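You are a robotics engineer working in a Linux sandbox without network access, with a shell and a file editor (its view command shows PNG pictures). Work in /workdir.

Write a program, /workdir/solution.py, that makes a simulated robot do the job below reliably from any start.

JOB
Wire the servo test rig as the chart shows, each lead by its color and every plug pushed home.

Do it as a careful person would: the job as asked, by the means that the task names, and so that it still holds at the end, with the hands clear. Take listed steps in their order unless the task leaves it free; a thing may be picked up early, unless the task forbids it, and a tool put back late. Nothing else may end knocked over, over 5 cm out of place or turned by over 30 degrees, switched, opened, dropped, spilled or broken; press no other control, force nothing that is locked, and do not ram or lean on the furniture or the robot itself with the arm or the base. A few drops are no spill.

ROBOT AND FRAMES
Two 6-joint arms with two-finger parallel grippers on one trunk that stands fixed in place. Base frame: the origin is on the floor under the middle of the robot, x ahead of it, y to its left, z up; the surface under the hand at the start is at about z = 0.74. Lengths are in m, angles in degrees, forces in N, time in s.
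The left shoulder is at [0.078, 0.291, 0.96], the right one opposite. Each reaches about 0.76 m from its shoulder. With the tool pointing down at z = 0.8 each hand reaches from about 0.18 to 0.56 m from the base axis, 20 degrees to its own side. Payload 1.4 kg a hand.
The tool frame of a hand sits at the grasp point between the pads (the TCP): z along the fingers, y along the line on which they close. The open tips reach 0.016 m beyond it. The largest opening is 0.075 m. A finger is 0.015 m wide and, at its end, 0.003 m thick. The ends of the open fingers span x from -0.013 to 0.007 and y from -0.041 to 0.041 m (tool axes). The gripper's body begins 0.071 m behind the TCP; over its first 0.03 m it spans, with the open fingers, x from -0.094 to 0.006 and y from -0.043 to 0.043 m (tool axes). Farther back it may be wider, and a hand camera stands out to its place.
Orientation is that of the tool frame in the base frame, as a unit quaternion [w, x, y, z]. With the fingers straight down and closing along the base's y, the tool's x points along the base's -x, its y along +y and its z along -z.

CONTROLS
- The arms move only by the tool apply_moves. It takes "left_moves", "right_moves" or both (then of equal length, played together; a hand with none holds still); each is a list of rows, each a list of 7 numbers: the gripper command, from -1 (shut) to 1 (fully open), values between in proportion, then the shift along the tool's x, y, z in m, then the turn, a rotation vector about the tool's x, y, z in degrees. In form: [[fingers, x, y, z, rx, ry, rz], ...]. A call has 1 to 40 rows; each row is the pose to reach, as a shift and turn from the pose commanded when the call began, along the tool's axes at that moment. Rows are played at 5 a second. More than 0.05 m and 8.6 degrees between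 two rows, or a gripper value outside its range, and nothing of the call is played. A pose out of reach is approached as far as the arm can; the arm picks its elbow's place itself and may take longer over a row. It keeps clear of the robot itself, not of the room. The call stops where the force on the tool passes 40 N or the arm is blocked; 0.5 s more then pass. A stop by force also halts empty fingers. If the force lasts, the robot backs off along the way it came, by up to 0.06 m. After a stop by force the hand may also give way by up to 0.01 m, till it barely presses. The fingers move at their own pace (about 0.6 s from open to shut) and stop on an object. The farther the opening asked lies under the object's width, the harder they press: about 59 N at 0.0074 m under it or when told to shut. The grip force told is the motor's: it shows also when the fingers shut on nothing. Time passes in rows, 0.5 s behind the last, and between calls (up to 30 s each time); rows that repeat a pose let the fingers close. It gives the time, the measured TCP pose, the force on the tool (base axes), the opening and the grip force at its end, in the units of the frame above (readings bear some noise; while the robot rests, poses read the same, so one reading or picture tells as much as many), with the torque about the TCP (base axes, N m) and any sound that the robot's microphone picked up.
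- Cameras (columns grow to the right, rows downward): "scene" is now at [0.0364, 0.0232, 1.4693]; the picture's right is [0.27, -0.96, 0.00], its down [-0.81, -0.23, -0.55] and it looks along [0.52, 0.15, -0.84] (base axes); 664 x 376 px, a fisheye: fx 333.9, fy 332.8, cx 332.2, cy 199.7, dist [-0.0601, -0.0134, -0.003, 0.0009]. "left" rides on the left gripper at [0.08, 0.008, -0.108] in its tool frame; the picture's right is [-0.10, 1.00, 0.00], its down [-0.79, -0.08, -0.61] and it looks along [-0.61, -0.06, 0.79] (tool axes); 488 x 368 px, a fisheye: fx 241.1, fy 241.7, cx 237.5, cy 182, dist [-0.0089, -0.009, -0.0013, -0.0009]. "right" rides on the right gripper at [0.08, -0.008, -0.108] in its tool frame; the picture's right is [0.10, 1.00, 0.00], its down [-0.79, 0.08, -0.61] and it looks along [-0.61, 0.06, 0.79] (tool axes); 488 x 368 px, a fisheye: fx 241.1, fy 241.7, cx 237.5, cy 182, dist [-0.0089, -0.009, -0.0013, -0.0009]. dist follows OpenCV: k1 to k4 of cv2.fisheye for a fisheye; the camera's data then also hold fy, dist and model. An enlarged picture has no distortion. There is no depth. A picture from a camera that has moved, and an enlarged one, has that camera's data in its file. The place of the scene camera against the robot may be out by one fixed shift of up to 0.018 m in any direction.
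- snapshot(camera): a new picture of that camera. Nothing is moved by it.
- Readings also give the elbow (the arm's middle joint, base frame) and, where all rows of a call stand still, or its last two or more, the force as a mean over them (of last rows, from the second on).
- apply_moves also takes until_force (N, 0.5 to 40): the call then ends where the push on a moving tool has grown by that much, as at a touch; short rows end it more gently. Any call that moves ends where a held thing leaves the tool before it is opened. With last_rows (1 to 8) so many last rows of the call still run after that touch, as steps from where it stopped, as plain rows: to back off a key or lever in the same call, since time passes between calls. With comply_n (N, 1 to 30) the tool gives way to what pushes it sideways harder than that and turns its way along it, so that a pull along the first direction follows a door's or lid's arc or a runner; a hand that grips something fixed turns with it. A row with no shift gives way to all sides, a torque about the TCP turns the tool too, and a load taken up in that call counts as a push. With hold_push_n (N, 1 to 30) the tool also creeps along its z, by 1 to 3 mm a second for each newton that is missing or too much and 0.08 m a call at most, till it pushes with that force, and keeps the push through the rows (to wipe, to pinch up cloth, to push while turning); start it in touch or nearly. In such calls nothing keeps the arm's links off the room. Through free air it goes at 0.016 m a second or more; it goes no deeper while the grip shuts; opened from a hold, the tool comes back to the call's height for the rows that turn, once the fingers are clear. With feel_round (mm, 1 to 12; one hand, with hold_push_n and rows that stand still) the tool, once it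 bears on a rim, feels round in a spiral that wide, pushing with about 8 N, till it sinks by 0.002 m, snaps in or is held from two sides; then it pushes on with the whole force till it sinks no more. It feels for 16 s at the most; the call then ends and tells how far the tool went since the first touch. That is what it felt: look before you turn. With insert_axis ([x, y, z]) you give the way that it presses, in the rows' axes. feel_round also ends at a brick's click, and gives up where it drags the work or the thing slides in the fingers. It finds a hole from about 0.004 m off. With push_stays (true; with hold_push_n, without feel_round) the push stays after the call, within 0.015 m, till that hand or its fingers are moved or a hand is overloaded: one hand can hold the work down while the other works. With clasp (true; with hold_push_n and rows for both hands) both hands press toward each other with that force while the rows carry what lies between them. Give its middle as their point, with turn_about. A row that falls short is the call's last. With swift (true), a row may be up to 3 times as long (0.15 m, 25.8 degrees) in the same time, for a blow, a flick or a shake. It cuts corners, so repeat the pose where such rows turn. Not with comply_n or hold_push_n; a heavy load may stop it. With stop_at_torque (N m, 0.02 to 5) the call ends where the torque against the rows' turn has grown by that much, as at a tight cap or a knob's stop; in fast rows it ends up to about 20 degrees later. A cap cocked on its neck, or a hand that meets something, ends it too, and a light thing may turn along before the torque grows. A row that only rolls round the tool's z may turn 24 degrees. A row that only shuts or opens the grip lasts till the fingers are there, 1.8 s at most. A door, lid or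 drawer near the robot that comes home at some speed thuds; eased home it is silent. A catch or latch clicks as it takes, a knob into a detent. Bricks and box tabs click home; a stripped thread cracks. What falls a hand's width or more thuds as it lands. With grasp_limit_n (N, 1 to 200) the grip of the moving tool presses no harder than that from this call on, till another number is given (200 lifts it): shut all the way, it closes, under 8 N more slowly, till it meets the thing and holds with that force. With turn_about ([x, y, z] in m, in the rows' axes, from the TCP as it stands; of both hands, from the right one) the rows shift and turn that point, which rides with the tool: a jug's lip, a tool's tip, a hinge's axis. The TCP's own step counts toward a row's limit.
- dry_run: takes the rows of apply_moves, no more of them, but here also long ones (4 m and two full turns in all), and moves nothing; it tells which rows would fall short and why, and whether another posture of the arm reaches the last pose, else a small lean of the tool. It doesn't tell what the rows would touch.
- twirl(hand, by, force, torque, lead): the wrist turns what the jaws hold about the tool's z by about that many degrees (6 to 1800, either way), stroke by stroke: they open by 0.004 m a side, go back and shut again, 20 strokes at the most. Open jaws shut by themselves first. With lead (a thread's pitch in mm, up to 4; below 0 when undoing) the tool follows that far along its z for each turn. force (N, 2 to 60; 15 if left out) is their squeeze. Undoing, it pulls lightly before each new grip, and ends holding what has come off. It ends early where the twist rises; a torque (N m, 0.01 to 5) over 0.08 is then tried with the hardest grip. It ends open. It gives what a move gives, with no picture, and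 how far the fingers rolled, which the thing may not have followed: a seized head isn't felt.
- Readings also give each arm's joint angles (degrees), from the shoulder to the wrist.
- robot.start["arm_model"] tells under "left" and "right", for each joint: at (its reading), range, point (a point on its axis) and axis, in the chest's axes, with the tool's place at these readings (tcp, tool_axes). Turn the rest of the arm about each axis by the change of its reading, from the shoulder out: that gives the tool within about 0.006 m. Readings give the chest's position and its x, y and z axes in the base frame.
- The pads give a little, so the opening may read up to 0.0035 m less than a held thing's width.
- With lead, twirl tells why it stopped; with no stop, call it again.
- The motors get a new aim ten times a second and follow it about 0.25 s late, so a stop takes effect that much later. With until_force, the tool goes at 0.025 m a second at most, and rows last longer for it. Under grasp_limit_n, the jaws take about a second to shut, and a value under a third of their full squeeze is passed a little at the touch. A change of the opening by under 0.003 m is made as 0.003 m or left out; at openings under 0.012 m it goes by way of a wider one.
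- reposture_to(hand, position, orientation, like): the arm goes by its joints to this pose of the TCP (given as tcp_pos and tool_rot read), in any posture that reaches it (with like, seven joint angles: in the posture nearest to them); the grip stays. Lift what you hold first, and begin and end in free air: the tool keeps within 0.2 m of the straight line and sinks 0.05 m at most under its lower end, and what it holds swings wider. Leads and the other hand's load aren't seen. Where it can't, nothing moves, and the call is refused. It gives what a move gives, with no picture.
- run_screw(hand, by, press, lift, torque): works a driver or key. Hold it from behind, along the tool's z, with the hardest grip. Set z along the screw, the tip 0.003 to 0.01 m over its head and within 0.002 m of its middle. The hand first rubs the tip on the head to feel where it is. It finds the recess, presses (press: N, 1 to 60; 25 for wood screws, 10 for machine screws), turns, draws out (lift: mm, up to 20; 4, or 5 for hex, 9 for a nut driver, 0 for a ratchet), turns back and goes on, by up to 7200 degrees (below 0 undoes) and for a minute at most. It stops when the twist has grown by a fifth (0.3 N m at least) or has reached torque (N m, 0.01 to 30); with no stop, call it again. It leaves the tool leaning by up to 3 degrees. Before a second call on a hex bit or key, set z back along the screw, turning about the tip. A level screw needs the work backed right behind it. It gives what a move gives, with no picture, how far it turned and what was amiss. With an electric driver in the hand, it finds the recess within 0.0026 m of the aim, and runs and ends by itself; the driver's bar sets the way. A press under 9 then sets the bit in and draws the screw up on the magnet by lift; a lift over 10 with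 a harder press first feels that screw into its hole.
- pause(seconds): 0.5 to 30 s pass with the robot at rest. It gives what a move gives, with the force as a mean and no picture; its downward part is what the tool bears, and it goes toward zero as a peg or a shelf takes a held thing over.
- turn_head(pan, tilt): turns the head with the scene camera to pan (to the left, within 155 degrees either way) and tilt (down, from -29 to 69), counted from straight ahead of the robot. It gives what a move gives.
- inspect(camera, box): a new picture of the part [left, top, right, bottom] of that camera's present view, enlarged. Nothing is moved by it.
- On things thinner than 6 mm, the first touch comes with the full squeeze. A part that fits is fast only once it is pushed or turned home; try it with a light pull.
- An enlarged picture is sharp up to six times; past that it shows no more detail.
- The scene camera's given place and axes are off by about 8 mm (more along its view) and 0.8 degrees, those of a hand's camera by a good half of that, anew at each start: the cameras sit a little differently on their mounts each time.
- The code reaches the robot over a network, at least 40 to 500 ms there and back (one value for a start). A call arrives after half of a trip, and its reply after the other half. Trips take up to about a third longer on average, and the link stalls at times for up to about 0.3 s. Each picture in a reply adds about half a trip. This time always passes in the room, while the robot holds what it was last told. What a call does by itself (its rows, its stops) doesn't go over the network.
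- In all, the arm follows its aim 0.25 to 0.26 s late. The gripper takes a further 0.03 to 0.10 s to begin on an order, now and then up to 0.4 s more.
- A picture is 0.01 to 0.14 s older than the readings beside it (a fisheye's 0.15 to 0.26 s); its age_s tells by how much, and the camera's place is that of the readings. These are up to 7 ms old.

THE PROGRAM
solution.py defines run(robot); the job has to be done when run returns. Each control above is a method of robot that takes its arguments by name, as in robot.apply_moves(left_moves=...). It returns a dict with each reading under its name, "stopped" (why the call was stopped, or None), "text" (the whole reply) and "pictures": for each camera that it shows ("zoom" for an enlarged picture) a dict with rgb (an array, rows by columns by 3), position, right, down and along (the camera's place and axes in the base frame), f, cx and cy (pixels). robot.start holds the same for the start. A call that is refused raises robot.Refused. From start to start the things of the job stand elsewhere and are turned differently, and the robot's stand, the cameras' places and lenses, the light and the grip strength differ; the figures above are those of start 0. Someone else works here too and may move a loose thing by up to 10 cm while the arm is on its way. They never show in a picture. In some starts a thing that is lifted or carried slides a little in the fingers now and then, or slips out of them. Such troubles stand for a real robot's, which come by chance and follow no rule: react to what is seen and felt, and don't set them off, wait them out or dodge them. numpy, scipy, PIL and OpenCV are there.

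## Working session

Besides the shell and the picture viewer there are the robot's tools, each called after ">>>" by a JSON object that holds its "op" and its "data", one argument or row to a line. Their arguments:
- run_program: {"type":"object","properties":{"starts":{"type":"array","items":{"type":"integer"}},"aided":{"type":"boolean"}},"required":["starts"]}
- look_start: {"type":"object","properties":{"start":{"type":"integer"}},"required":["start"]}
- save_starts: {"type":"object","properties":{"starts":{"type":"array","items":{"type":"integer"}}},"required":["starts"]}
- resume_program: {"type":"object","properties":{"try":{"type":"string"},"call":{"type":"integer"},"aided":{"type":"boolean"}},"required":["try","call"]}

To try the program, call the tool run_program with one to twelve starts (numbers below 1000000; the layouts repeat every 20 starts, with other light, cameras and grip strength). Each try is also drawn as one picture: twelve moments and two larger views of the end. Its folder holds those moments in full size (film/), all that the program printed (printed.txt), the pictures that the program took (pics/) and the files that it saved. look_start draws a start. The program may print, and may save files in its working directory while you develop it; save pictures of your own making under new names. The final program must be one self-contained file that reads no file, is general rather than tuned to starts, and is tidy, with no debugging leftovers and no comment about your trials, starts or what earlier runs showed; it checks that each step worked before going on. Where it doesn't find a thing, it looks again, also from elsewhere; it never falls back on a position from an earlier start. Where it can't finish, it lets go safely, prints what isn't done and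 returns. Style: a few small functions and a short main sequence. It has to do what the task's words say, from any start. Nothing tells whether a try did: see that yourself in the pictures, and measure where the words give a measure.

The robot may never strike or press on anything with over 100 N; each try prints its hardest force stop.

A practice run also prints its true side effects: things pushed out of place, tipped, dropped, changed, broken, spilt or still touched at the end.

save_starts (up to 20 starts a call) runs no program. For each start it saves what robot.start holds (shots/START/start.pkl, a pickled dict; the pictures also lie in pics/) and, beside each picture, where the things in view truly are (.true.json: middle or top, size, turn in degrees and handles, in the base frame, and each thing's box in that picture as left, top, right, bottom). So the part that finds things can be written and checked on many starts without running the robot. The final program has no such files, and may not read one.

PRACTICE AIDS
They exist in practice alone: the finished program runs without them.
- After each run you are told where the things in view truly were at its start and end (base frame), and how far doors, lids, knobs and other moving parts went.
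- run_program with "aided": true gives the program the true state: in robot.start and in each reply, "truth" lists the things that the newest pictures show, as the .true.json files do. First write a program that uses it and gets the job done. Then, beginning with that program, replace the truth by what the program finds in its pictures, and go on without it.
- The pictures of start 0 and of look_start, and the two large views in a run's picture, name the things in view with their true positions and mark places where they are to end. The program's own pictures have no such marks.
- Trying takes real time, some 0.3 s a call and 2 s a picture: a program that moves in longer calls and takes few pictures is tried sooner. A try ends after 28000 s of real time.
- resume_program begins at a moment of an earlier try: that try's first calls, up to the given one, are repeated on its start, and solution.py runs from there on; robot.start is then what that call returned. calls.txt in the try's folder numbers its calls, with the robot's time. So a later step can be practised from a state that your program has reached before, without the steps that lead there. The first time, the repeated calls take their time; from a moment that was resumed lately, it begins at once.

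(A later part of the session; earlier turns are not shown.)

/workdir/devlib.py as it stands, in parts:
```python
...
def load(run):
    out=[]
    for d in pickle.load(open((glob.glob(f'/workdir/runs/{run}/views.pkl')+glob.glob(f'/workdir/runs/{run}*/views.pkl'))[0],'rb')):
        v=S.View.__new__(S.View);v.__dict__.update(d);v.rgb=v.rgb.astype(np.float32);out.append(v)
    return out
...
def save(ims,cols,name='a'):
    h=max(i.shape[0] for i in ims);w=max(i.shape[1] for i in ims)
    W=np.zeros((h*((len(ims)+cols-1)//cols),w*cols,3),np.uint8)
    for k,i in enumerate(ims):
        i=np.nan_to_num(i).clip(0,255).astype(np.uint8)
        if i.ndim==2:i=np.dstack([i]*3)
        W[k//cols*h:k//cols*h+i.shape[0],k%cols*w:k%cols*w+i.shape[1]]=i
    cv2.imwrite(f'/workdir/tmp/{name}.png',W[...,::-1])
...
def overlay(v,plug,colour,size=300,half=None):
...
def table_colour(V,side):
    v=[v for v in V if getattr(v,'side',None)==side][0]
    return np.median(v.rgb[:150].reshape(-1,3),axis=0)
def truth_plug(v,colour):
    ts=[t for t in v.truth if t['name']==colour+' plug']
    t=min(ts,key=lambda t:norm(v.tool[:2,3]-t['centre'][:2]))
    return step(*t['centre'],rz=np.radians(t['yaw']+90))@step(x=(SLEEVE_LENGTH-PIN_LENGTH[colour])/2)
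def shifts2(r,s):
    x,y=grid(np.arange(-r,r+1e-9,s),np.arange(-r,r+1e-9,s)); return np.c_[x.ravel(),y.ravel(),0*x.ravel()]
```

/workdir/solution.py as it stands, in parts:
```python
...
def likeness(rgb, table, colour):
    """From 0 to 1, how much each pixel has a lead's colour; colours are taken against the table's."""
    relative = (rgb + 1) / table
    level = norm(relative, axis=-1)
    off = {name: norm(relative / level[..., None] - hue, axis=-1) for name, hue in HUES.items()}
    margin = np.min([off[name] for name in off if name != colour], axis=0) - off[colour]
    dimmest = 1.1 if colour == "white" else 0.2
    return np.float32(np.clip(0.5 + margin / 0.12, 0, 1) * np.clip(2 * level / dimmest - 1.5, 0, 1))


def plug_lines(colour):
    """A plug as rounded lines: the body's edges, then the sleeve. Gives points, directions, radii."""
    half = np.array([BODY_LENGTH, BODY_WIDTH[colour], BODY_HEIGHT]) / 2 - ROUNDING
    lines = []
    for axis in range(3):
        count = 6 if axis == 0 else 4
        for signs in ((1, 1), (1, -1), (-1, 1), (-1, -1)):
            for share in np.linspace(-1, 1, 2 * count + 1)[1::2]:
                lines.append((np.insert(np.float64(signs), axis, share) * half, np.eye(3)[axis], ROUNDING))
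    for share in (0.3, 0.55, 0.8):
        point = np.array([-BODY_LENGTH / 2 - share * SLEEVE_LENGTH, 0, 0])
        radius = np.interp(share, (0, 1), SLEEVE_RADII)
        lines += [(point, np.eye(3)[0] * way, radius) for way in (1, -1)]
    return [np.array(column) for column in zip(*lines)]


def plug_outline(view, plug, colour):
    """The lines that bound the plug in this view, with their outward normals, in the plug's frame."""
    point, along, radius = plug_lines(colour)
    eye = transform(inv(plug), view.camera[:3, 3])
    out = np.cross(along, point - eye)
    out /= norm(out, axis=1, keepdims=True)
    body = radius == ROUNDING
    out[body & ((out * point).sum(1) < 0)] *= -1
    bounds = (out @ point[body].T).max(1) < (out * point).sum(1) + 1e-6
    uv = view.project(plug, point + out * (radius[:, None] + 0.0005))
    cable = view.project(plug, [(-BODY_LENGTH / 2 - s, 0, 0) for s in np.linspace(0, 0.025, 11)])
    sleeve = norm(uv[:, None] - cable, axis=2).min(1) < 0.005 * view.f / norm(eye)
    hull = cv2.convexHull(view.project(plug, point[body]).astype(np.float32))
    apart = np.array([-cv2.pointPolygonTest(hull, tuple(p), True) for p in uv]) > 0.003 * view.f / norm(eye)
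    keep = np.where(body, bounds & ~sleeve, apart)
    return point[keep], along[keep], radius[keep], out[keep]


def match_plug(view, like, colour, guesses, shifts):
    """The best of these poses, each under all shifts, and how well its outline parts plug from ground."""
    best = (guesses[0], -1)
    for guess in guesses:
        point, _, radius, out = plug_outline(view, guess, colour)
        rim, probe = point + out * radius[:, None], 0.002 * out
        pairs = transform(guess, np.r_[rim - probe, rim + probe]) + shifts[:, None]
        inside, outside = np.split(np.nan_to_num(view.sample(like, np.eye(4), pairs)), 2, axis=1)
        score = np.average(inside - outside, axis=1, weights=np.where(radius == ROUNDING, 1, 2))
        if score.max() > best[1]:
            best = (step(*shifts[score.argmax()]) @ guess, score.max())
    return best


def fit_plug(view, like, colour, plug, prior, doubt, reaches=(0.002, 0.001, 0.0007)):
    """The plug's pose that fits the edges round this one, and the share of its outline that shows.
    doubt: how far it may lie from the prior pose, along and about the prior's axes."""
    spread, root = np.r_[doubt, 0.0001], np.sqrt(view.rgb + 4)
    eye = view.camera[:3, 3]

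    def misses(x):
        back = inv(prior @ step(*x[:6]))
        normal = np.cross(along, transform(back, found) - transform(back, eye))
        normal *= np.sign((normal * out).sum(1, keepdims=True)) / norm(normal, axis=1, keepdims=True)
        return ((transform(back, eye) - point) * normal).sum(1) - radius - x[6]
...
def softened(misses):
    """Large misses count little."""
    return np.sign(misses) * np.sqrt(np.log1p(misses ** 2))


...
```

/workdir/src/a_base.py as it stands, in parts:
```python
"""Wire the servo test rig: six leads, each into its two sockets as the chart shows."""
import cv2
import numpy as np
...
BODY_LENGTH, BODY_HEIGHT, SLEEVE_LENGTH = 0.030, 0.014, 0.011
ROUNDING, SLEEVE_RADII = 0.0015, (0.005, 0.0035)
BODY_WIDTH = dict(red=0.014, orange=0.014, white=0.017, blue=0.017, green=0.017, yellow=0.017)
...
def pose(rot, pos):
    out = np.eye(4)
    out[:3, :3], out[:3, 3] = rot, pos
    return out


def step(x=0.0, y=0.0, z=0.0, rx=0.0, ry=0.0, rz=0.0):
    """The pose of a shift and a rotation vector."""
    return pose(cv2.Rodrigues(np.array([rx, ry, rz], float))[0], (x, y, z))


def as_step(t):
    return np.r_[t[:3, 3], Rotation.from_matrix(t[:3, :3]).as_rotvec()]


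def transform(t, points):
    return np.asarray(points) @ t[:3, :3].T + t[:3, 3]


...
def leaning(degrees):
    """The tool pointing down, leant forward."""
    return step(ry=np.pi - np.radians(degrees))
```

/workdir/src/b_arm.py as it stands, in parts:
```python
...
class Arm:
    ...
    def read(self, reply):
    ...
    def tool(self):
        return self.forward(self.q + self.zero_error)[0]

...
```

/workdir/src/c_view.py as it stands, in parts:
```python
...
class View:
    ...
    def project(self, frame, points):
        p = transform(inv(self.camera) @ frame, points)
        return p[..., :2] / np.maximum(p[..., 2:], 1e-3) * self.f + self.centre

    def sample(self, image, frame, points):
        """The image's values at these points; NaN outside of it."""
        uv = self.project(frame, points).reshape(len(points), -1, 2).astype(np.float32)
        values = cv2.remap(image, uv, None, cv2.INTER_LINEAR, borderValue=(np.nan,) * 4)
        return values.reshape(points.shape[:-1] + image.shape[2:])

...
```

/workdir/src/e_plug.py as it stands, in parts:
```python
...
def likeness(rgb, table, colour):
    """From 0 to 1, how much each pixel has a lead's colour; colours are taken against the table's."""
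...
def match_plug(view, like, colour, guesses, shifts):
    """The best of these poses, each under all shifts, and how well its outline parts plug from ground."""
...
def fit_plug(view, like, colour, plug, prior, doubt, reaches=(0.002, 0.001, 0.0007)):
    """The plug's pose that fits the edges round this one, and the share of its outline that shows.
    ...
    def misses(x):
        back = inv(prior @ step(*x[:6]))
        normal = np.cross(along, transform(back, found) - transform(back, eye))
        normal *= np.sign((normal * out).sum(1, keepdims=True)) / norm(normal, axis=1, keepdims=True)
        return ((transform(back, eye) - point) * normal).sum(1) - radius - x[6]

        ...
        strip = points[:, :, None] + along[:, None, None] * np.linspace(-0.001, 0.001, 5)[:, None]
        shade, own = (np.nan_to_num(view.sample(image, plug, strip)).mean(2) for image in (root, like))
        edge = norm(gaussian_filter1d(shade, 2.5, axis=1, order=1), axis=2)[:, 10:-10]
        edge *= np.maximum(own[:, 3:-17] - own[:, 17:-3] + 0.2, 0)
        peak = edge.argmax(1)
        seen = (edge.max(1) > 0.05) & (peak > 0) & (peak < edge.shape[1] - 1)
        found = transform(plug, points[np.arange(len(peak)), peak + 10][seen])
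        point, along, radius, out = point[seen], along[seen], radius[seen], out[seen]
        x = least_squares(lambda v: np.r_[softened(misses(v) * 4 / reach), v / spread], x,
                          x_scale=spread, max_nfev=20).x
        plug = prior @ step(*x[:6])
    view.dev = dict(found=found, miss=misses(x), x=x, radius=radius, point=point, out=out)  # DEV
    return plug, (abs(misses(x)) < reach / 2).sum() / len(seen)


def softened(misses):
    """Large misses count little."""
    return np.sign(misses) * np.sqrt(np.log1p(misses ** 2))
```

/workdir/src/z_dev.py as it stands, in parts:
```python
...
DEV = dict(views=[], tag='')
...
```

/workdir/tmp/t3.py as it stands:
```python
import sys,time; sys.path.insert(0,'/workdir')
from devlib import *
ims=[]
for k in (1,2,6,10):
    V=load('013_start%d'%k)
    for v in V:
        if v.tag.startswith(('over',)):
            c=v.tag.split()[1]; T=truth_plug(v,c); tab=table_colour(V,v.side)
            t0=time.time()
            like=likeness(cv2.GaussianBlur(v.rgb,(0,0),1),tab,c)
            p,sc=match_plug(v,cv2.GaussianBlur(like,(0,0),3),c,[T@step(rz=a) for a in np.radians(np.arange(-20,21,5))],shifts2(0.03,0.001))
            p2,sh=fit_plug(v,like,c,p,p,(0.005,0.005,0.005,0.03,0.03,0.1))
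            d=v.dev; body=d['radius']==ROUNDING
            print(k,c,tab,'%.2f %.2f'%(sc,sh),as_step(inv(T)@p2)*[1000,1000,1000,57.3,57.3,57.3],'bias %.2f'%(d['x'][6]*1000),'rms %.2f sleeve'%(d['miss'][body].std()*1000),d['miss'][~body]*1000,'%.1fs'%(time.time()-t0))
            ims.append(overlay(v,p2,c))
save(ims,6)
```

View /workdir/start0/pics/000_scene.png

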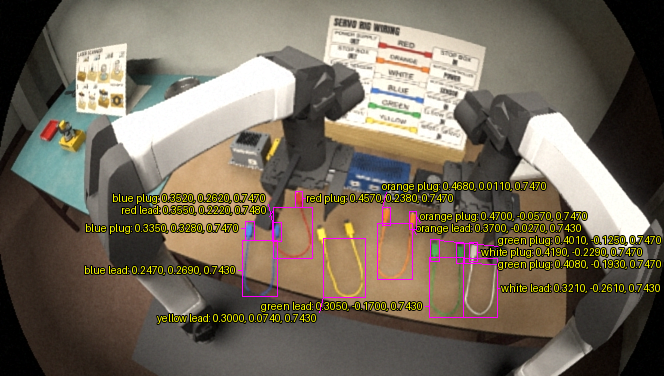

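```bash
cd /workdir && python - <<'E'
import re
s=open('src/e_plug.py').read()
s=s.replace("""        x = least_squares(lambda v: np.r_[softened(misses(v) * 4 / reach), v / spread], x,
                          x_scale=spread, max_nfev=20).x
""","""        x = minimised(lambda v: np.r_[softened(misses(v) * 4 / reach), v / spread], x, spread)
""")
s=s.replace('''def softened(misses):''','''def minimised(misses, x, scale):
    """The values near x with the least squared misses."""
    return x + scale * least_squares(lambda v: misses(x + scale * v), 0 * x, max_nfev=20).x


def softened(misses):''')
open('src/e_plug.py','w').write(s)
s=open('src/a_base.py').read()
s=s.replace("(0.005, 0.0035)","(0.0045, 0.003)")
open('src/a_base.py','w').write(s)
E
cat > build.sh <<'E'
#!/bin/bash
cd /workdir/src && cat a_base.py b_arm.py c_view.py d_cal.py e_plug.py z_dev.py "$@" > ../solution.py
E
chmod +x build.sh; ./build.sh x_setup.py x_data.py && python tmp/t3.py
```

```text
1 white [130. 105.  77.] 0.89 1.00 [-9.14 -3.73 -2.67 -0.32  0.59 -0.9 ] bias 0.02 rms 0.03 sleeve [ 0.09  0.08 -0.01 -0.02] 0.4s
1 white [130. 105.  77.] 0.90 1.00 [-12.16  -3.5   -2.84  -1.15   0.77  -1.08] bias -0.00 rms 0.05 sleeve [ 0.09  0.01 -0.02 -0.08] 0.4s
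1 blue [129. 107.  75.] 0.95 1.00 [ 5.27 -4.83 -3.09  0.92  0.4  -0.81] bias 0.00 rms 0.08 sleeve [ 0.08  0.03 -0.03 -0.07] 0.4s
2 white [103.  82.  57.] 0.87 1.00 [-5.47  0.03 -1.98 -0.62  1.57 -1.72] bias 0.06 rms 0.07 sleeve [ 0.06  0.11 -0.04 -0.09] 0.4s
2 red [93. 78. 58.] 0.94 1.00 [ 2.57 -3.13 -0.75  0.47  0.37 -1.73] bias 0.05 rms 0.05 sleeve [0.14 0.28 0.04 0.07] 0.3s
2 orange [103.  82.  57.] 0.95 1.00 [-5.59 -0.81 -0.73 -0.73  0.42 -1.54] bias -0.01 rms 0.06 sleeve [ 0.1   0.01 -0.01 -0.08] 0.3s
6 white [120.  99.  71.] 0.82 1.00 [ 2.1  -4.42 -2.85 -0.56  2.34 -0.4 ] bias 0.04 rms 0.05 sleeve [ 0.07  0.04 -0.04 -0.05] 0.3s
6 white [120.  99.  71.] 0.77 1.00 [ 1.81 -4.56 -3.06 -0.26  2.36 -0.41] bias 0.05 rms 0.06 sleeve [ 0.07  0.03 -0.02 -0.07] 0.3s
6 orange [127.  96.  66.] 0.94 1.00 [ 4.65 -3.43  2.39 -0.09 -0.22 -0.17] bias 0.02 rms 0.05 sleeve [ 0.07 -0.   -0.04 -0.  ] 0.3s
10 white [112.  90.  63.] 0.94 1.00 [-3.14 -3.37 -1.92 -0.01  0.48  0.97] bias 0.01 rms 0.05 sleeve [ 0.08  0.1  -0.02 -0.  ] 0.3s
10 orange [117.  93.  64.] 0.96 1.00 [-6.19 -0.11 -0.3   0.09  0.33  0.42] bias 0.02 rms 0.04 sleeve [ 0.07  0.09 -0.03 -0.  ] 0.3s
10 white [112.  90.  63.] 0.93 1.00 [-2.84 -3.54 -1.32 -0.36  0.28  0.99] bias -0.02 rms 0.02 sleeve [ 0.1   0.03 -0.1  -0.07] 0.3s
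```

View /workdir/tmp/a.png

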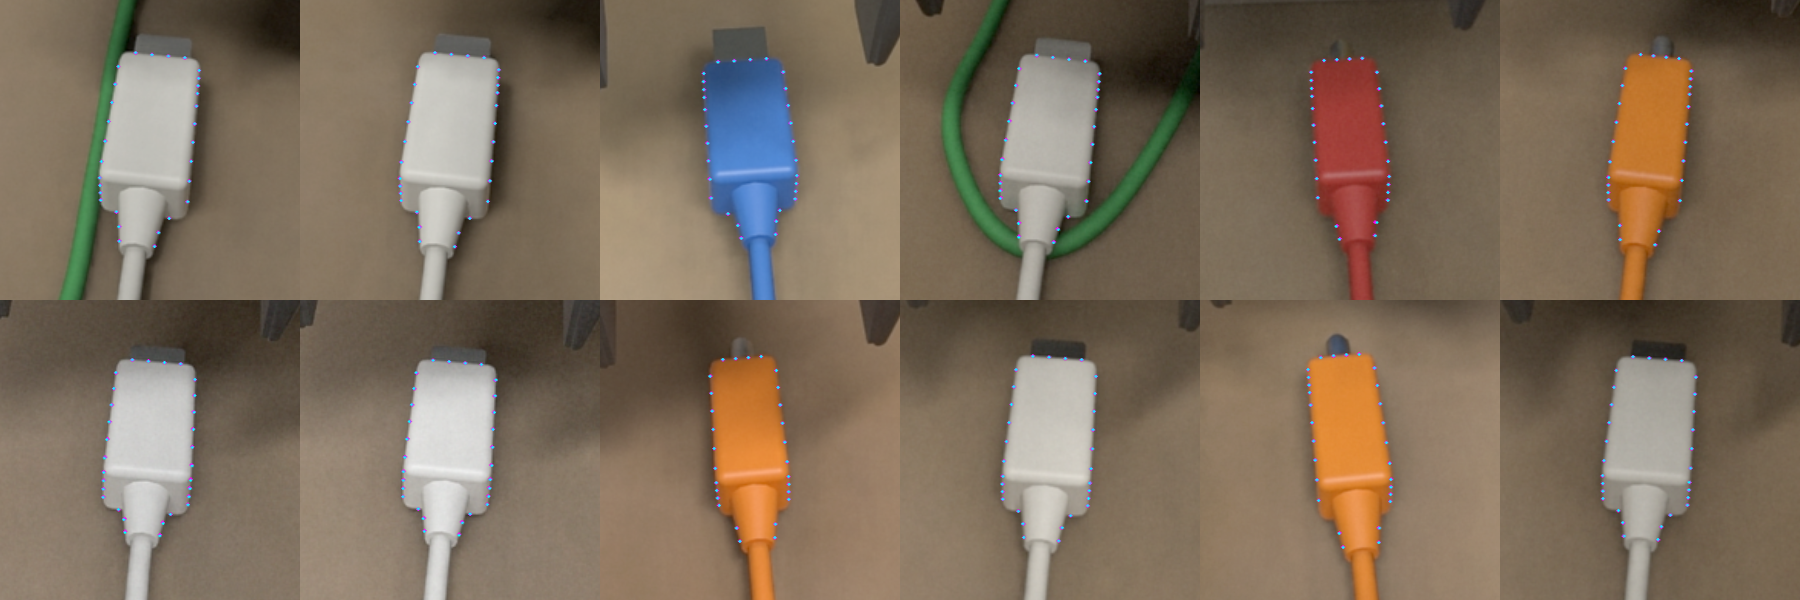

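```bash
cd /workdir && cat > tmp/t4.py <<'E'
import sys,time; sys.path.insert(0,'/workdir')
from devlib import *
ims=[]
for run,cols in (('012',['white','blue','green']),('009',None),('006',None)):
    V=load(run); n=0
    print(run,[(i,v.tag,round(v.width,4)) for i,v in enumerate(V) if hasattr(v,'side') and v.width<0.025][:40])
    for i,v in enumerate(V):
        if hasattr(v,'side') and v.width<0.025 and v.f>700:
            c=cols[n] if cols else v.tag.split()[1]; n+=1
            if run=='009' and n%4!=1: continue
            tab=table_colour(V,v.side)
            hold=step(-0.009,0,0.012)@leaning(30) if run=='012' else step(-0.007,0,0.012)@leaning(25)
            T=v.tool@inv(hold)
            like=likeness(cv2.GaussianBlur(v.rgb,(0,0),1),tab,c)
            x,y,z=np.meshgrid(np.arange(-8,9)/1000,np.arange(-3,4)/1000,np.arange(-6,7)/1000)
            p,sc=match_plug(v,cv2.GaussianBlur(like,(0,0),3),c,[T],np.c_[x.ravel(),y.ravel(),z.ravel()])
            p2,sh=fit_plug(v,like,c,p,p,(0.005,0.002,0.005,0.03,0.1,0.03))
            d=v.dev; body=d['radius']==ROUNDING
            print(run,i,v.tag,c,'%.2f %.2f'%(sc,sh),as_step(inv(T)@p2)*[1000,1000,1000,57.3,57.3,57.3],'bias %.2f'%(d['x'][6]*1000),'rms %.2f sleeve'%(d['miss'][body].std()*1000),d['miss'][~body]*1000)
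            ims.append(overlay(v,p2,c))
save(ims[:18],6)
E
python tmp/t4.py | cut -c1-220
```

```text
012 [(10, '', 0.0157), (11, '', 0.0157), (12, '', 0.0157), (14, '', 0.016), (16, '', 0.016)]
012 10  white 0.32 0.52 [ 7.16  1.93 -7.86  0.56 -4.14  0.57] bias -0.02 rms 0.18 sleeve []
012 14  blue 0.57 0.73 [ 7.21 -0.19 -2.18  0.61  0.01  0.42] bias -0.05 rms 0.19 sleeve []
012 16  green 0.53 0.60 [-0.49  0.22 -2.84 -1.16 -0.77 -1.12] bias -0.02 rms 0.14 sleeve []
009 [(11, 'held green', 0.016), (12, 'held green', 0.016), (13, 'pre green', 0.016), (14, 'scan green', 0.016), (15, 'scan green', 0.016), (16, 'scan green', 0.016), (17, 'scan green', 0.016), (18, 'scan green', 0.016), 
009 11 held green green 0.63 0.65 [-1.8   0.76 -0.62 -0.42 -0.2   2.51] bias 0.03 rms 0.06 sleeve []
009 16 scan green green 0.55 0.72 [ 1.19  0.82 -1.97 -0.86  0.03  0.02] bias 0.01 rms 0.25 sleeve []
009 20 scan green green 0.58 0.72 [ 0.38  0.8  -1.72 -0.43 -0.66  0.51] bias 0.02 rms 0.21 sleeve []
009 24 scan green green 0.55 0.64 [ 0.07  0.76 -1.58 -0.59 -0.29  0.54] bias 0.02 rms 0.22 sleeve []
009 28 scan green green 0.55 0.27 [-7.18  0.67 -5.77  0.07 -0.27 -1.44] bias -0.01 rms 0.12 sleeve []
006 [(9, 'held green', 0.016), (10, 'pre green', 0.016), (11, 'pre green', 0.016), (12, 'pre green', 0.016), (13, 'pre green', 0.016), (14, 'push green', 0.0157)]
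006 9 held green green 0.75 0.77 [ 2.11  1.73 -3.95 -0.74 -0.53  1.82] bias -0.00 rms 0.22 sleeve []
006 10 pre green green 0.88 0.64 [ 1.4   1.68 -3.36 -0.5   1.09  2.06] bias 0.02 rms 0.24 sleeve []
006 12 pre green green 0.60 0.69 [ 1.54  1.73 -3.08 -0.01  2.1   1.64] bias -0.02 rms 0.23 sleeve []
006 14 push green green 0.71 0.50 [-9.21  1.83 -5.41 -0.6   2.85 -1.93] bias 0.01 rms 0.31 sleeve [-0.04]
```

View /workdir/tmp/a.png

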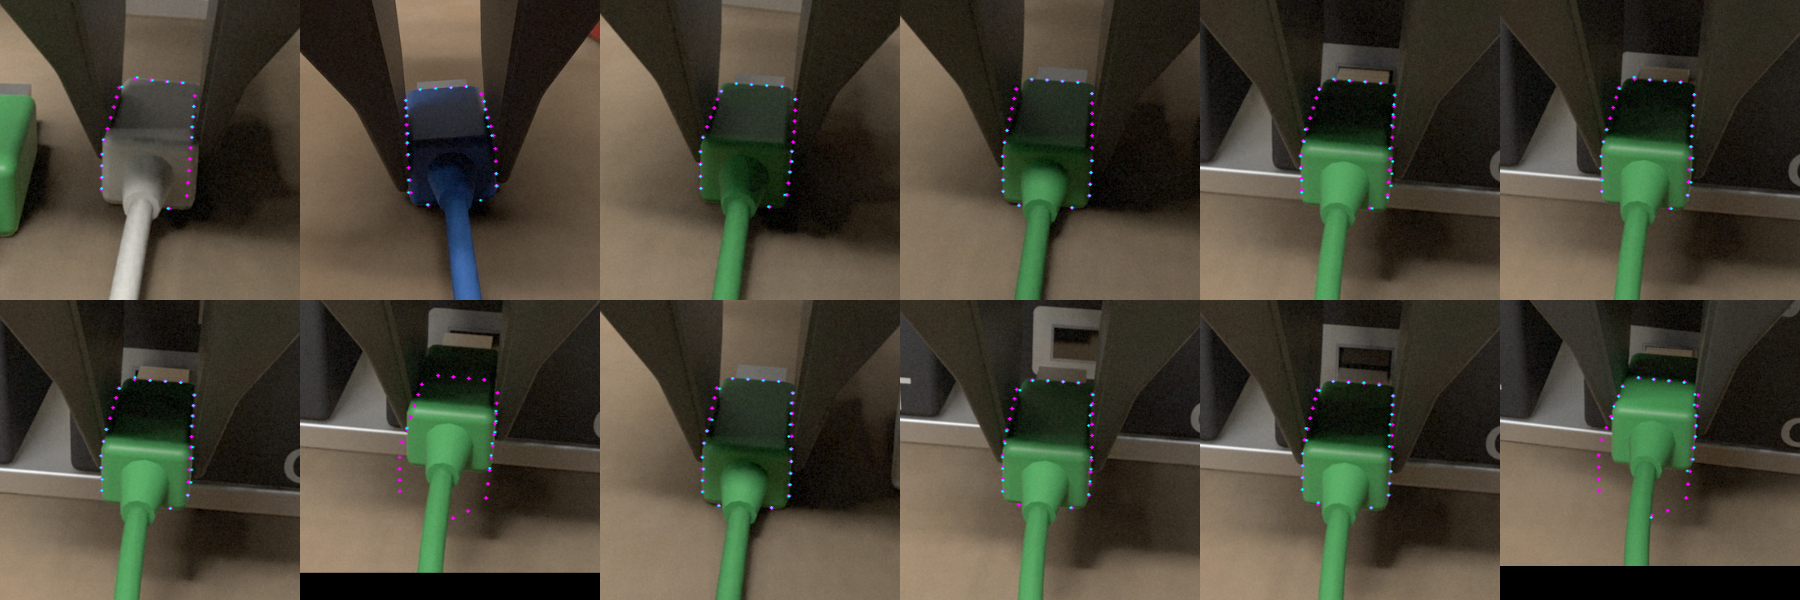

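```bash
cd /workdir && cat > tmp/t5.py <<'E'
import sys,time; sys.path.insert(0,'/workdir')
from devlib import *
ims=[]
for k in (1,2,6,10):
    V=load('013_start%d'%k)
    for v in V:
        if v.tag.startswith(('over','near')):
            c=v.tag.split()[1]; T=truth_plug(v,c); tab=table_colour(V,v.side)
            like=likeness(cv2.GaussianBlur(v.rgb,(0,0),1),tab,c)
            if v.tag.startswith('over'):
                p,sc=match_plug(v,cv2.GaussianBlur(like,(0,0),3),c,[T@step(rz=a) for a in np.radians(np.arange(-20,21,5))],shifts2(0.03,0.001))
                P,sh=fit_plug(v,like,c,p,p,(0.005,0.005,0.005,0.03,0.03,0.1))
                continue
            p2,sh=fit_plug(v,like,c,P,P,(0.005,0.005,0.005,0.03,0.03,0.1))
            d=v.dev; body=d['radius']==ROUNDING
            print(k,c,'%.2f'%(sh),as_step(inv(P)@p2)*[1000,1000,1000,57.3,57.3,57.3],'bias %.2f'%(d['x'][6]*1000),'rms %.2f sleeve'%(d['miss'][body].std()*1000),d['miss'][~body]*1000)
            ims.append(overlay(v,p2,c))
save(ims,6)
E
python tmp/t5.py | cut -c1-220
```

```text
1 white 1.00 [ 0.92 -1.45  2.5  -0.02  0.72 -0.5 ] bias 0.01 rms 0.06 sleeve []
1 white 0.04 [ 0.13  0.    0.16 -0.    0.    0.02] bias -0.00 rms 0.00 sleeve []
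1 blue 0.58 [ 4.06  1.81 -0.11  0.27 -0.33 -1.36] bias -0.03 rms 0.19 sleeve []
2 white 0.88 [-0.56  0.98  1.75  0.4  -0.6   0.04] bias 0.00 rms 0.13 sleeve []
2 red 0.62 [ 1.08  1.65  4.19  1.13 -0.15 -1.06] bias 0.00 rms 0.16 sleeve []
2 orange 0.25 [ 4.16  1.82  1.32 -0.97 -0.07  2.98] bias -0.03 rms 0.14 sleeve []
6 white 0.16 [1.53 0.   0.9  0.02 0.23 0.06] bias -0.00 rms 0.01 sleeve []
6 white 0.15 [ 1.43  0.01  0.8  -0.07  0.22  0.46] bias -0.00 rms 0.00 sleeve []
6 orange 0.12 [-0.17 -0.   -0.31 -0.22  0.    1.2 ] bias -0.00 rms 0.03 sleeve []
10 white 1.00 [-1.73  0.79  1.76 -0.41  0.51  0.01] bias 0.03 rms 0.04 sleeve []
10 orange 0.12 [ 0.96 -1.04  1.77 -0.32  0.11  0.18] bias -0.00 rms 0.08 sleeve []
10 white 1.00 [-1.56  0.17  1.02 -0.32  0.67 -0.34] bias 0.03 rms 0.07 sleeve []
```

View /workdir/tmp/a.png

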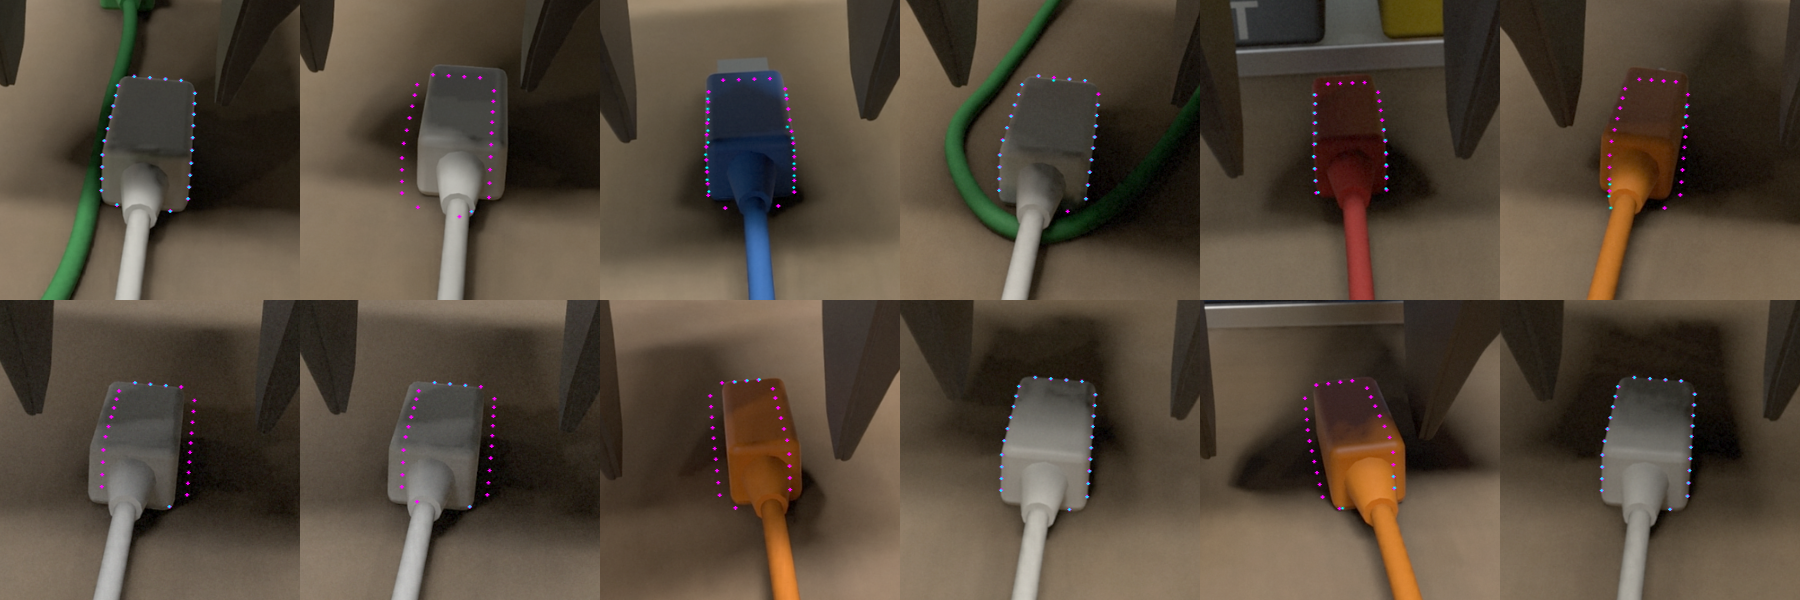

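```bash
cd /workdir
cat > src/e_plug.py <<'E'


# ---------------------------------------------------------------- finding plugs

HUES = {name: np.array(hue) / norm(hue) for name, hue in dict(
    red=(0.84, 0.36, 0.41), orange=(0.81, 0.54, 0.25), white=(0.46, 0.55, 0.70), blue=(0.19, 0.40, 0.89),
    green=(0.30, 0.79, 0.53), yellow=(0.64, 0.67, 0.34), table=(1, 1, 1)).items()}


def likeness(rgb, table, colour):
    """From 0 to 1, how much each pixel has a lead's colour; colours are taken against the table's."""
    relative = (rgb + 1) / table
    level = norm(relative, axis=-1)
    off = {name: norm(relative / level[..., None] - hue, axis=-1) for name, hue in HUES.items()}
    margin = np.min([off[name] for name in off if name != colour], axis=0) - off[colour]
    dimmest = 1.1 if colour == "white" else 0.2
    return np.float32(np.clip(0.5 + margin / 0.12, 0, 1) * np.clip(2 * level / dimmest - 1.5, 0, 1))


def layers(view, table, colour):
    """What plugs are sought in: the likeness to their colour, then the picture with its shadows lifted."""
    rgb = cv2.GaussianBlur(view.rgb, (0, 0), 0.8)
    return np.dstack([likeness(rgb, table, colour), np.sqrt(rgb + 4)])


@cache
def plug_lines(colour):
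    """A plug as rounded lines: the body's edges, then the sleeve. Gives points, directions, radii."""
    half = np.array([BODY_LENGTH, BODY_WIDTH[colour], BODY_HEIGHT]) / 2 - ROUNDING
    lines = []
    for axis, count in enumerate((6, 7, 4)):
        for signs in ((1, 1), (1, -1), (-1, 1), (-1, -1)):
            for share in np.linspace(-1, 1, 2 * count + 1)[1::2]:
                lines.append((np.insert(np.float64(signs), axis, share) * half, np.eye(3)[axis], ROUNDING))
    for share in (0.3, 0.5, 0.7, 0.85):
        point = np.array([-BODY_LENGTH / 2 - share * SLEEVE_LENGTH, 0, 0])
        radius = np.interp(share, (0, 1), SLEEVE_RADII)
        lines += [(point, np.eye(3)[0] * way, radius) for way in (1, -1)]
    return [np.array(column) for column in zip(*lines)]


def plug_outline(view, plug, colour):
    """The lines that bound the plug in this view, with their outward normals, in the plug's frame."""
    point, along, radius = plug_lines(colour)
    eye = transform(inv(plug), view.camera[:3, 3])
    out = np.cross(along, point - eye)
    out /= norm(out, axis=1, keepdims=True)
    body = radius == ROUNDING
    out[body & ((out * point).sum(1) < 0)] *= -1
    bounds = (out @ point[body].T).max(1) < (out * point).sum(1) + 1e-6
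    uv = view.project(plug, point + out * (radius[:, None] + 0.0005))
    cable = view.project(plug, [(-BODY_LENGTH / 2 - s, 0, 0) for s in np.linspace(0, 0.025, 11)])
    sleeve = norm(uv[:, None] - cable, axis=2).min(1) < 0.0045 * view.f / norm(eye)
    hull = cv2.convexHull(view.project(plug, point[body]).astype(np.float32))
    apart = np.array([-cv2.pointPolygonTest(hull, tuple(p), True) for p in uv]) > 0.0025 * view.f / norm(eye)
    keep = np.where(body, bounds & ~sleeve, apart)
    return point[keep], along[keep], radius[keep], out[keep]


def match_plug(view, image, colour, guesses, shifts, probe):
    """The best of these poses, each under all shifts, and how well its outline parts plug from ground."""
    best = (guesses[0], -1)
    for guess in guesses:
        point, _, radius, out = plug_outline(view, guess, colour)
        rim = point + out * radius[:, None]
        pairs = transform(guess, np.r_[rim - probe * out, rim + probe * out]) + shifts[:, None]
        contrast = np.nan_to_num(np.subtract(*np.split(view.sample(image, np.eye(4), pairs), 2, axis=1)))
        parted = 0.6 * contrast[..., 0] + 0.4 * np.tanh(norm(contrast[..., 1:], axis=2) / 2)
        score = np.average(parted, axis=1, weights=np.where(radius == ROUNDING, 1, 2))
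        if score.max() > best[1]:
            best = (step(*shifts[score.argmax()]) @ guess, score.max())
    return best


def fit_plug(view, image, colour, plug, prior, doubt, reaches=(0.0015, 0.001, 0.0007)):
    """The plug's pose that fits the edges round this one, and the share of its outline that shows.
    doubt: how far it may lie from the prior pose, along and about the prior's axes."""
    spread, eye = np.array(doubt), view.camera[:3, 3]

    def misses(x):
        back = inv(prior @ step(*x))
        normal = np.cross(along, transform(back, found) - transform(back, eye))
        normal *= np.sign((normal * out).sum(1, keepdims=True)) / norm(normal, axis=1, keepdims=True)
        return ((transform(back, eye) - point) * normal).sum(1) - radius

    x = as_step(inv(prior) @ plug)
    for reach in reaches:
        point, along, radius, out = plug_outline(view, plug, colour)
        across = np.arange(-reach - 0.001, reach + 0.00101, 0.0001)
        points = point[:, None] + out[:, None] * (radius[:, None] + across)[..., None]
        strip = points[:, :, None] + along[:, None, None] * np.linspace(-0.001, 0.001, 5)[:, None]
        values = np.nan_to_num(view.sample(image, plug, strip)).mean(2)
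        edge = norm(gaussian_filter1d(values[..., 1:], 2, axis=1, order=1), axis=2)[:, 10:-10]
        edge *= np.maximum(values[:, 3:-17, 0] - values[:, 17:-3, 0] + 0.4, 0)
        peak = edge.argmax(1)
        seen = (edge.max(1) > 0.04) & (peak > 0) & (peak < edge.shape[1] - 1)
        found = transform(plug, points[np.arange(len(peak)), peak + 10][seen])
        point, along, radius, out = point[seen], along[seen], radius[seen], out[seen]
        x = minimised(lambda v: softened(np.r_[misses(v) * 4 / reach, v / spread]), x, spread)
        plug = prior @ step(*x)
    view.dev = dict(found=found, miss=misses(x), x=x, radius=radius, point=point, out=out)  # DEV
    return plug, (abs(misses(x)) < reach / 2).sum() / len(seen)


def minimised(misses, x, scale):
    """The values near x with the least squared misses."""
    return x + scale * least_squares(lambda v: misses(x + scale * v), 0 * x, max_nfev=20).x


def softened(misses):
    """Large misses count little."""
    return np.sign(misses) * np.sqrt(np.log1p(misses ** 2))


def lattice(frame, reach, pitch):
    """Shifts on a grid that reaches so far along the frame's axes."""
    ranges = [np.arange(-r, r + pitch / 2, pitch) for r in reach]
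    return np.stack(np.meshgrid(*ranges), -1).reshape(-1, 3) @ frame[:3, :3].T
E
sed -i 's/^import cv2$/from functools import cache\n\nimport cv2/' src/a_base.py
./build.sh x_setup.py x_data.py
cat > tmp/t5.py <<'E'
import sys,time; sys.path.insert(0,'/workdir')
from devlib import *
ims=[]
U=[1000,1000,1000,57.3,57.3,57.3]
for k in (1,2,6,10):
    V=load('013_start%d'%k)
    for v in V:
        if v.tag.startswith(('over','near')):
            c=v.tag.split()[1]; T=truth_plug(v,c); tab=table_colour(V,v.side)
            im=layers(v,tab,c)
            if v.tag.startswith('over'):
                p,sc=match_plug(v,im,c,[T@step(rz=a) for a in np.radians(np.arange(-20,21,5))],lattice(T,(0.03,0.03,0),0.001),0.0015)
                P,sh=fit_plug(v,im,c,p,p,(0.005,0.005,0.005,0.03,0.03,0.1)); s0=(sc,sh)
                continue
            p,sc=match_plug(v,im,c,[P],lattice(P,(0.008,0.008,0.003),0.001),0.001)
            p2,sh=fit_plug(v,im,c,p,P,(0.005,0.005,0.003,0.02,0.02,0.03))
            d=v.dev; body=d['radius']==ROUNDING
            print(k,c,'%.2f %.2f | %.2f %.2f'%(*s0,sc,sh),as_step(inv(P)@p2)*U,'rms %.2f'%(d['miss'][body].std()*1000))
            ims.append(overlay(v,p2,c))
for run,cols in (('012',['white','blue','green']),('009',None),('006',None)):
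    V=load(run); n=0
    for i,v in enumerate(V):
        if hasattr(v,'side') and v.width<0.025 and v.f>700:
            c=cols[n] if cols else v.tag.split()[1]; n+=1
            tab=table_colour(V,v.side)
            hold=step(-0.009,0,0.012)@leaning(30) if run=='012' else step(-0.007,0,0.012)@leaning(25)
            T=v.tool@inv(hold)
            im=layers(v,tab,c)
            p,sc=match_plug(v,im,c,[T@step(ry=a) for a in np.radians(np.arange(-24,25,8))],lattice(T,(0.008,0.002,0.006),0.001),0.001)
            p2,sh=fit_plug(v,im,c,p,T,(0.003,0.002,0.003,0.02,0.03,0.02))
            d=v.dev; body=d['radius']==ROUNDING
            print(run,i,v.tag,c,'%.2f %.2f'%(sc,sh),as_step(inv(T)@p)*U,as_step(inv(T)@p2)*U,'rms %.2f'%(d['miss'][body].std()*1000))
            if run=='009' and n%4!=1: continue
            ims.append(overlay(v,p2,c))
save(ims,6)
E
python tmp/t5.py | cut -c1-220
```

```text
1 white 0.95 1.00 | 0.48 1.00 [ 0.7  -1.46  2.56  0.1   0.68 -0.47] rms 0.04
1 white 0.95 1.00 | 0.53 1.00 [ 0.55 -2.82  3.06  0.68  1.15  0.44] rms 0.05
1 blue 0.99 1.00 | 0.91 0.77 [ 5.6   1.95  0.92  0.05 -0.32 -0.71] rms 0.20
2 white 0.91 1.00 | 0.51 0.93 [-0.85  0.88  0.47  0.34 -0.47  0.16] rms 0.10
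2 red 0.98 1.00 | 0.77 0.69 [ 2.22  1.42  5.08 -0.53  0.23 -1.67] rms 0.24
2 orange 0.99 1.00 | 0.72 0.97 [ 3.61  2.69  4.08  1.55 -0.22 -0.35] rms 0.13
6 white 0.92 1.00 | 0.52 1.00 [-1.32  2.2   1.53  0.5  -1.54  0.06] rms 0.04
6 white 0.89 1.00 | 0.56 1.00 [-0.4   2.36  0.72  0.1  -2.12 -0.01] rms 0.05
6 orange 0.98 1.00 | 0.89 1.00 [ 0.01 -2.41 -0.43 -0.56  0.69 -0.11] rms 0.09
10 white 0.99 1.00 | 0.77 1.00 [-2.41  0.74  2.23 -0.23  0.69  0.13] rms 0.07
10 orange 0.98 1.00 | 0.62 0.90 [-2.18 -2.61  3.55 -0.06  0.17 -0.59] rms 0.16
10 white 0.99 1.00 | 0.70 1.00 [-2.6   0.09  1.91 -0.11  1.02 -0.39] rms 0.08
012 10  white 0.57 0.65 [  1.   1.  -6.  -0. -16.  -0.] [ -1.51   0.28  -5.36  -0.58 -10.47   0.04] rms 0.27
012 14  blue 0.66 0.80 [ 8.  0. -2. -0. -0. -0.] [ 9.12 -0.29 -3.1   0.15 -0.55  0.01] rms 0.27
012 16  green 0.70 0.63 [ 5.  1. -6.  0. -8. -0.] [-1.82  0.13 -2.18 -0.97 -0.13 -0.58] rms 0.21
009 11 held green green 0.74 0.74 [ 5.  1. -5. -0. -8.  0.] [-2.19  0.07 -0.52 -0.06 -0.62 -0.66] rms 0.12
009 12 held green green 0.66 0.68 [  8.   1.  -5.  -0. -16.   0.] [ -0.38   0.56   0.2    0.26 -10.94   0.71] rms 0.31
009 14 scan green green 0.72 0.80 [ 4.  1. -4. -0. -8. -0.] [-1.89  0.67 -0.21 -0.06  1.91  1.38] rms 0.24
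009 15 scan green green 0.71 0.77 [ 4.  1. -4.  0. -8.  0.] [ 0.73  0.83 -1.67  0.15  0.72  0.42] rms 0.25
009 16 scan green green 0.70 0.74 [ 4.  1. -4. -0. -8.  0.] [ 2.2   0.95 -2.62  0.2  -0.42  0.07] rms 0.21
009 17 scan green green 0.72 0.81 [ 4.  1. -4. -0. -8. -0.] [ 1.31  0.84 -2.04  0.44  0.4   0.19] rms 0.28
009 18 scan green green 0.71 0.77 [ 4.  1. -4. -0. -8. -0.] [ 1.15  0.89 -2.    0.21  0.19  0.26] rms 0.16
009 19 scan green green 0.74 0.81 [ 4.  1. -4.  0. -8. -0.] [ 2.25  0.96 -2.65  0.28 -0.35  0.04] rms 0.26
009 20 scan green green 0.71 0.81 [ 4.  1. -4. -0. -8. -0.] [ 0.64  0.84 -1.62 -0.17  0.59  0.2 ] rms 0.27
009 21 scan green green 0.72 0.77 [ 4.  1. -4.  0. -8.  0.] [ 1.37  0.84 -2.1  -0.12  0.09  0.25] rms 0.28
009 22 scan green green 0.73 0.77 [ 4.  1. -4.  0. -8. -0.] [ 0.02  0.4  -1.25  0.04  0.88 -0.98] rms 0.33
009 23 scan green green 0.71 0.77 [ 4.  1. -4.  0. -8. -0.] [ 1.22  0.88 -2.02  0.02  0.35  0.26] rms 0.26
009 24 scan green green 0.73 0.77 [ 4.  1. -4. -0. -8. -0.] [ 0.87  0.85 -1.77  0.14  0.82  0.38] rms 0.29
009 25 scan green green 0.73 0.70 [-2.  1. -6. -0. 24. -0.] [ 0.1   0.72 -6.75 -5.31 21.98  0.6 ] rms 0.25
009 26 scan green green 0.76 0.80 [-2.  1. -6. -0. 24.  0.] [ 0.61  0.7  -7.03 -5.32 22.06  0.35] rms 0.24
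009 27 scan green green 0.74 0.77 [ 4.  1. -4. -0. -8. -0.] [-1.55  0.23 -0.32  0.09  2.21 -0.34] rms 0.28
009 28 scan green green 0.72 0.77 [ 4.  1. -4.  0. -8.  0.] [-0.47  0.78 -0.97  0.46  1.66  0.73] rms 0.26
009 29 scan green green 0.73 0.74 [ 4.  1. -4.  0. -8.  0.] [ 1.72  0.91 -2.36  0.17  0.18  0.13] rms 0.32
009 30 push green green 0.71 0.74 [ 4.  1. -4.  0. -8. -0.] [ 1.03  0.9  -1.93  0.3   0.77  0.28] rms 0.26
006 9 held green green 0.81 0.81 [ 5.  2. -5.  0. -0. -0.] [ 1.37  1.2  -3.63  0.   -0.68 -0.14] rms 0.16
006 10 pre green green 0.82 0.71 [ 6.  2. -6.  0.  0. -0.] [ 6.2   2.1  -6.05  0.84 -0.73  0.54] rms 0.24
006 12 pre green green 0.74 0.77 [ 2.  2. -3. -0.  0. -0.] [ 0.77  1.62 -2.6   0.81  3.    2.11] rms 0.20
006 14 push green green 0.88 0.87 [-4.  1. -3. -0. 24. -0.] [ 0.52  1.9  -6.67  0.44 21.94  2.05] rms 0.23
```

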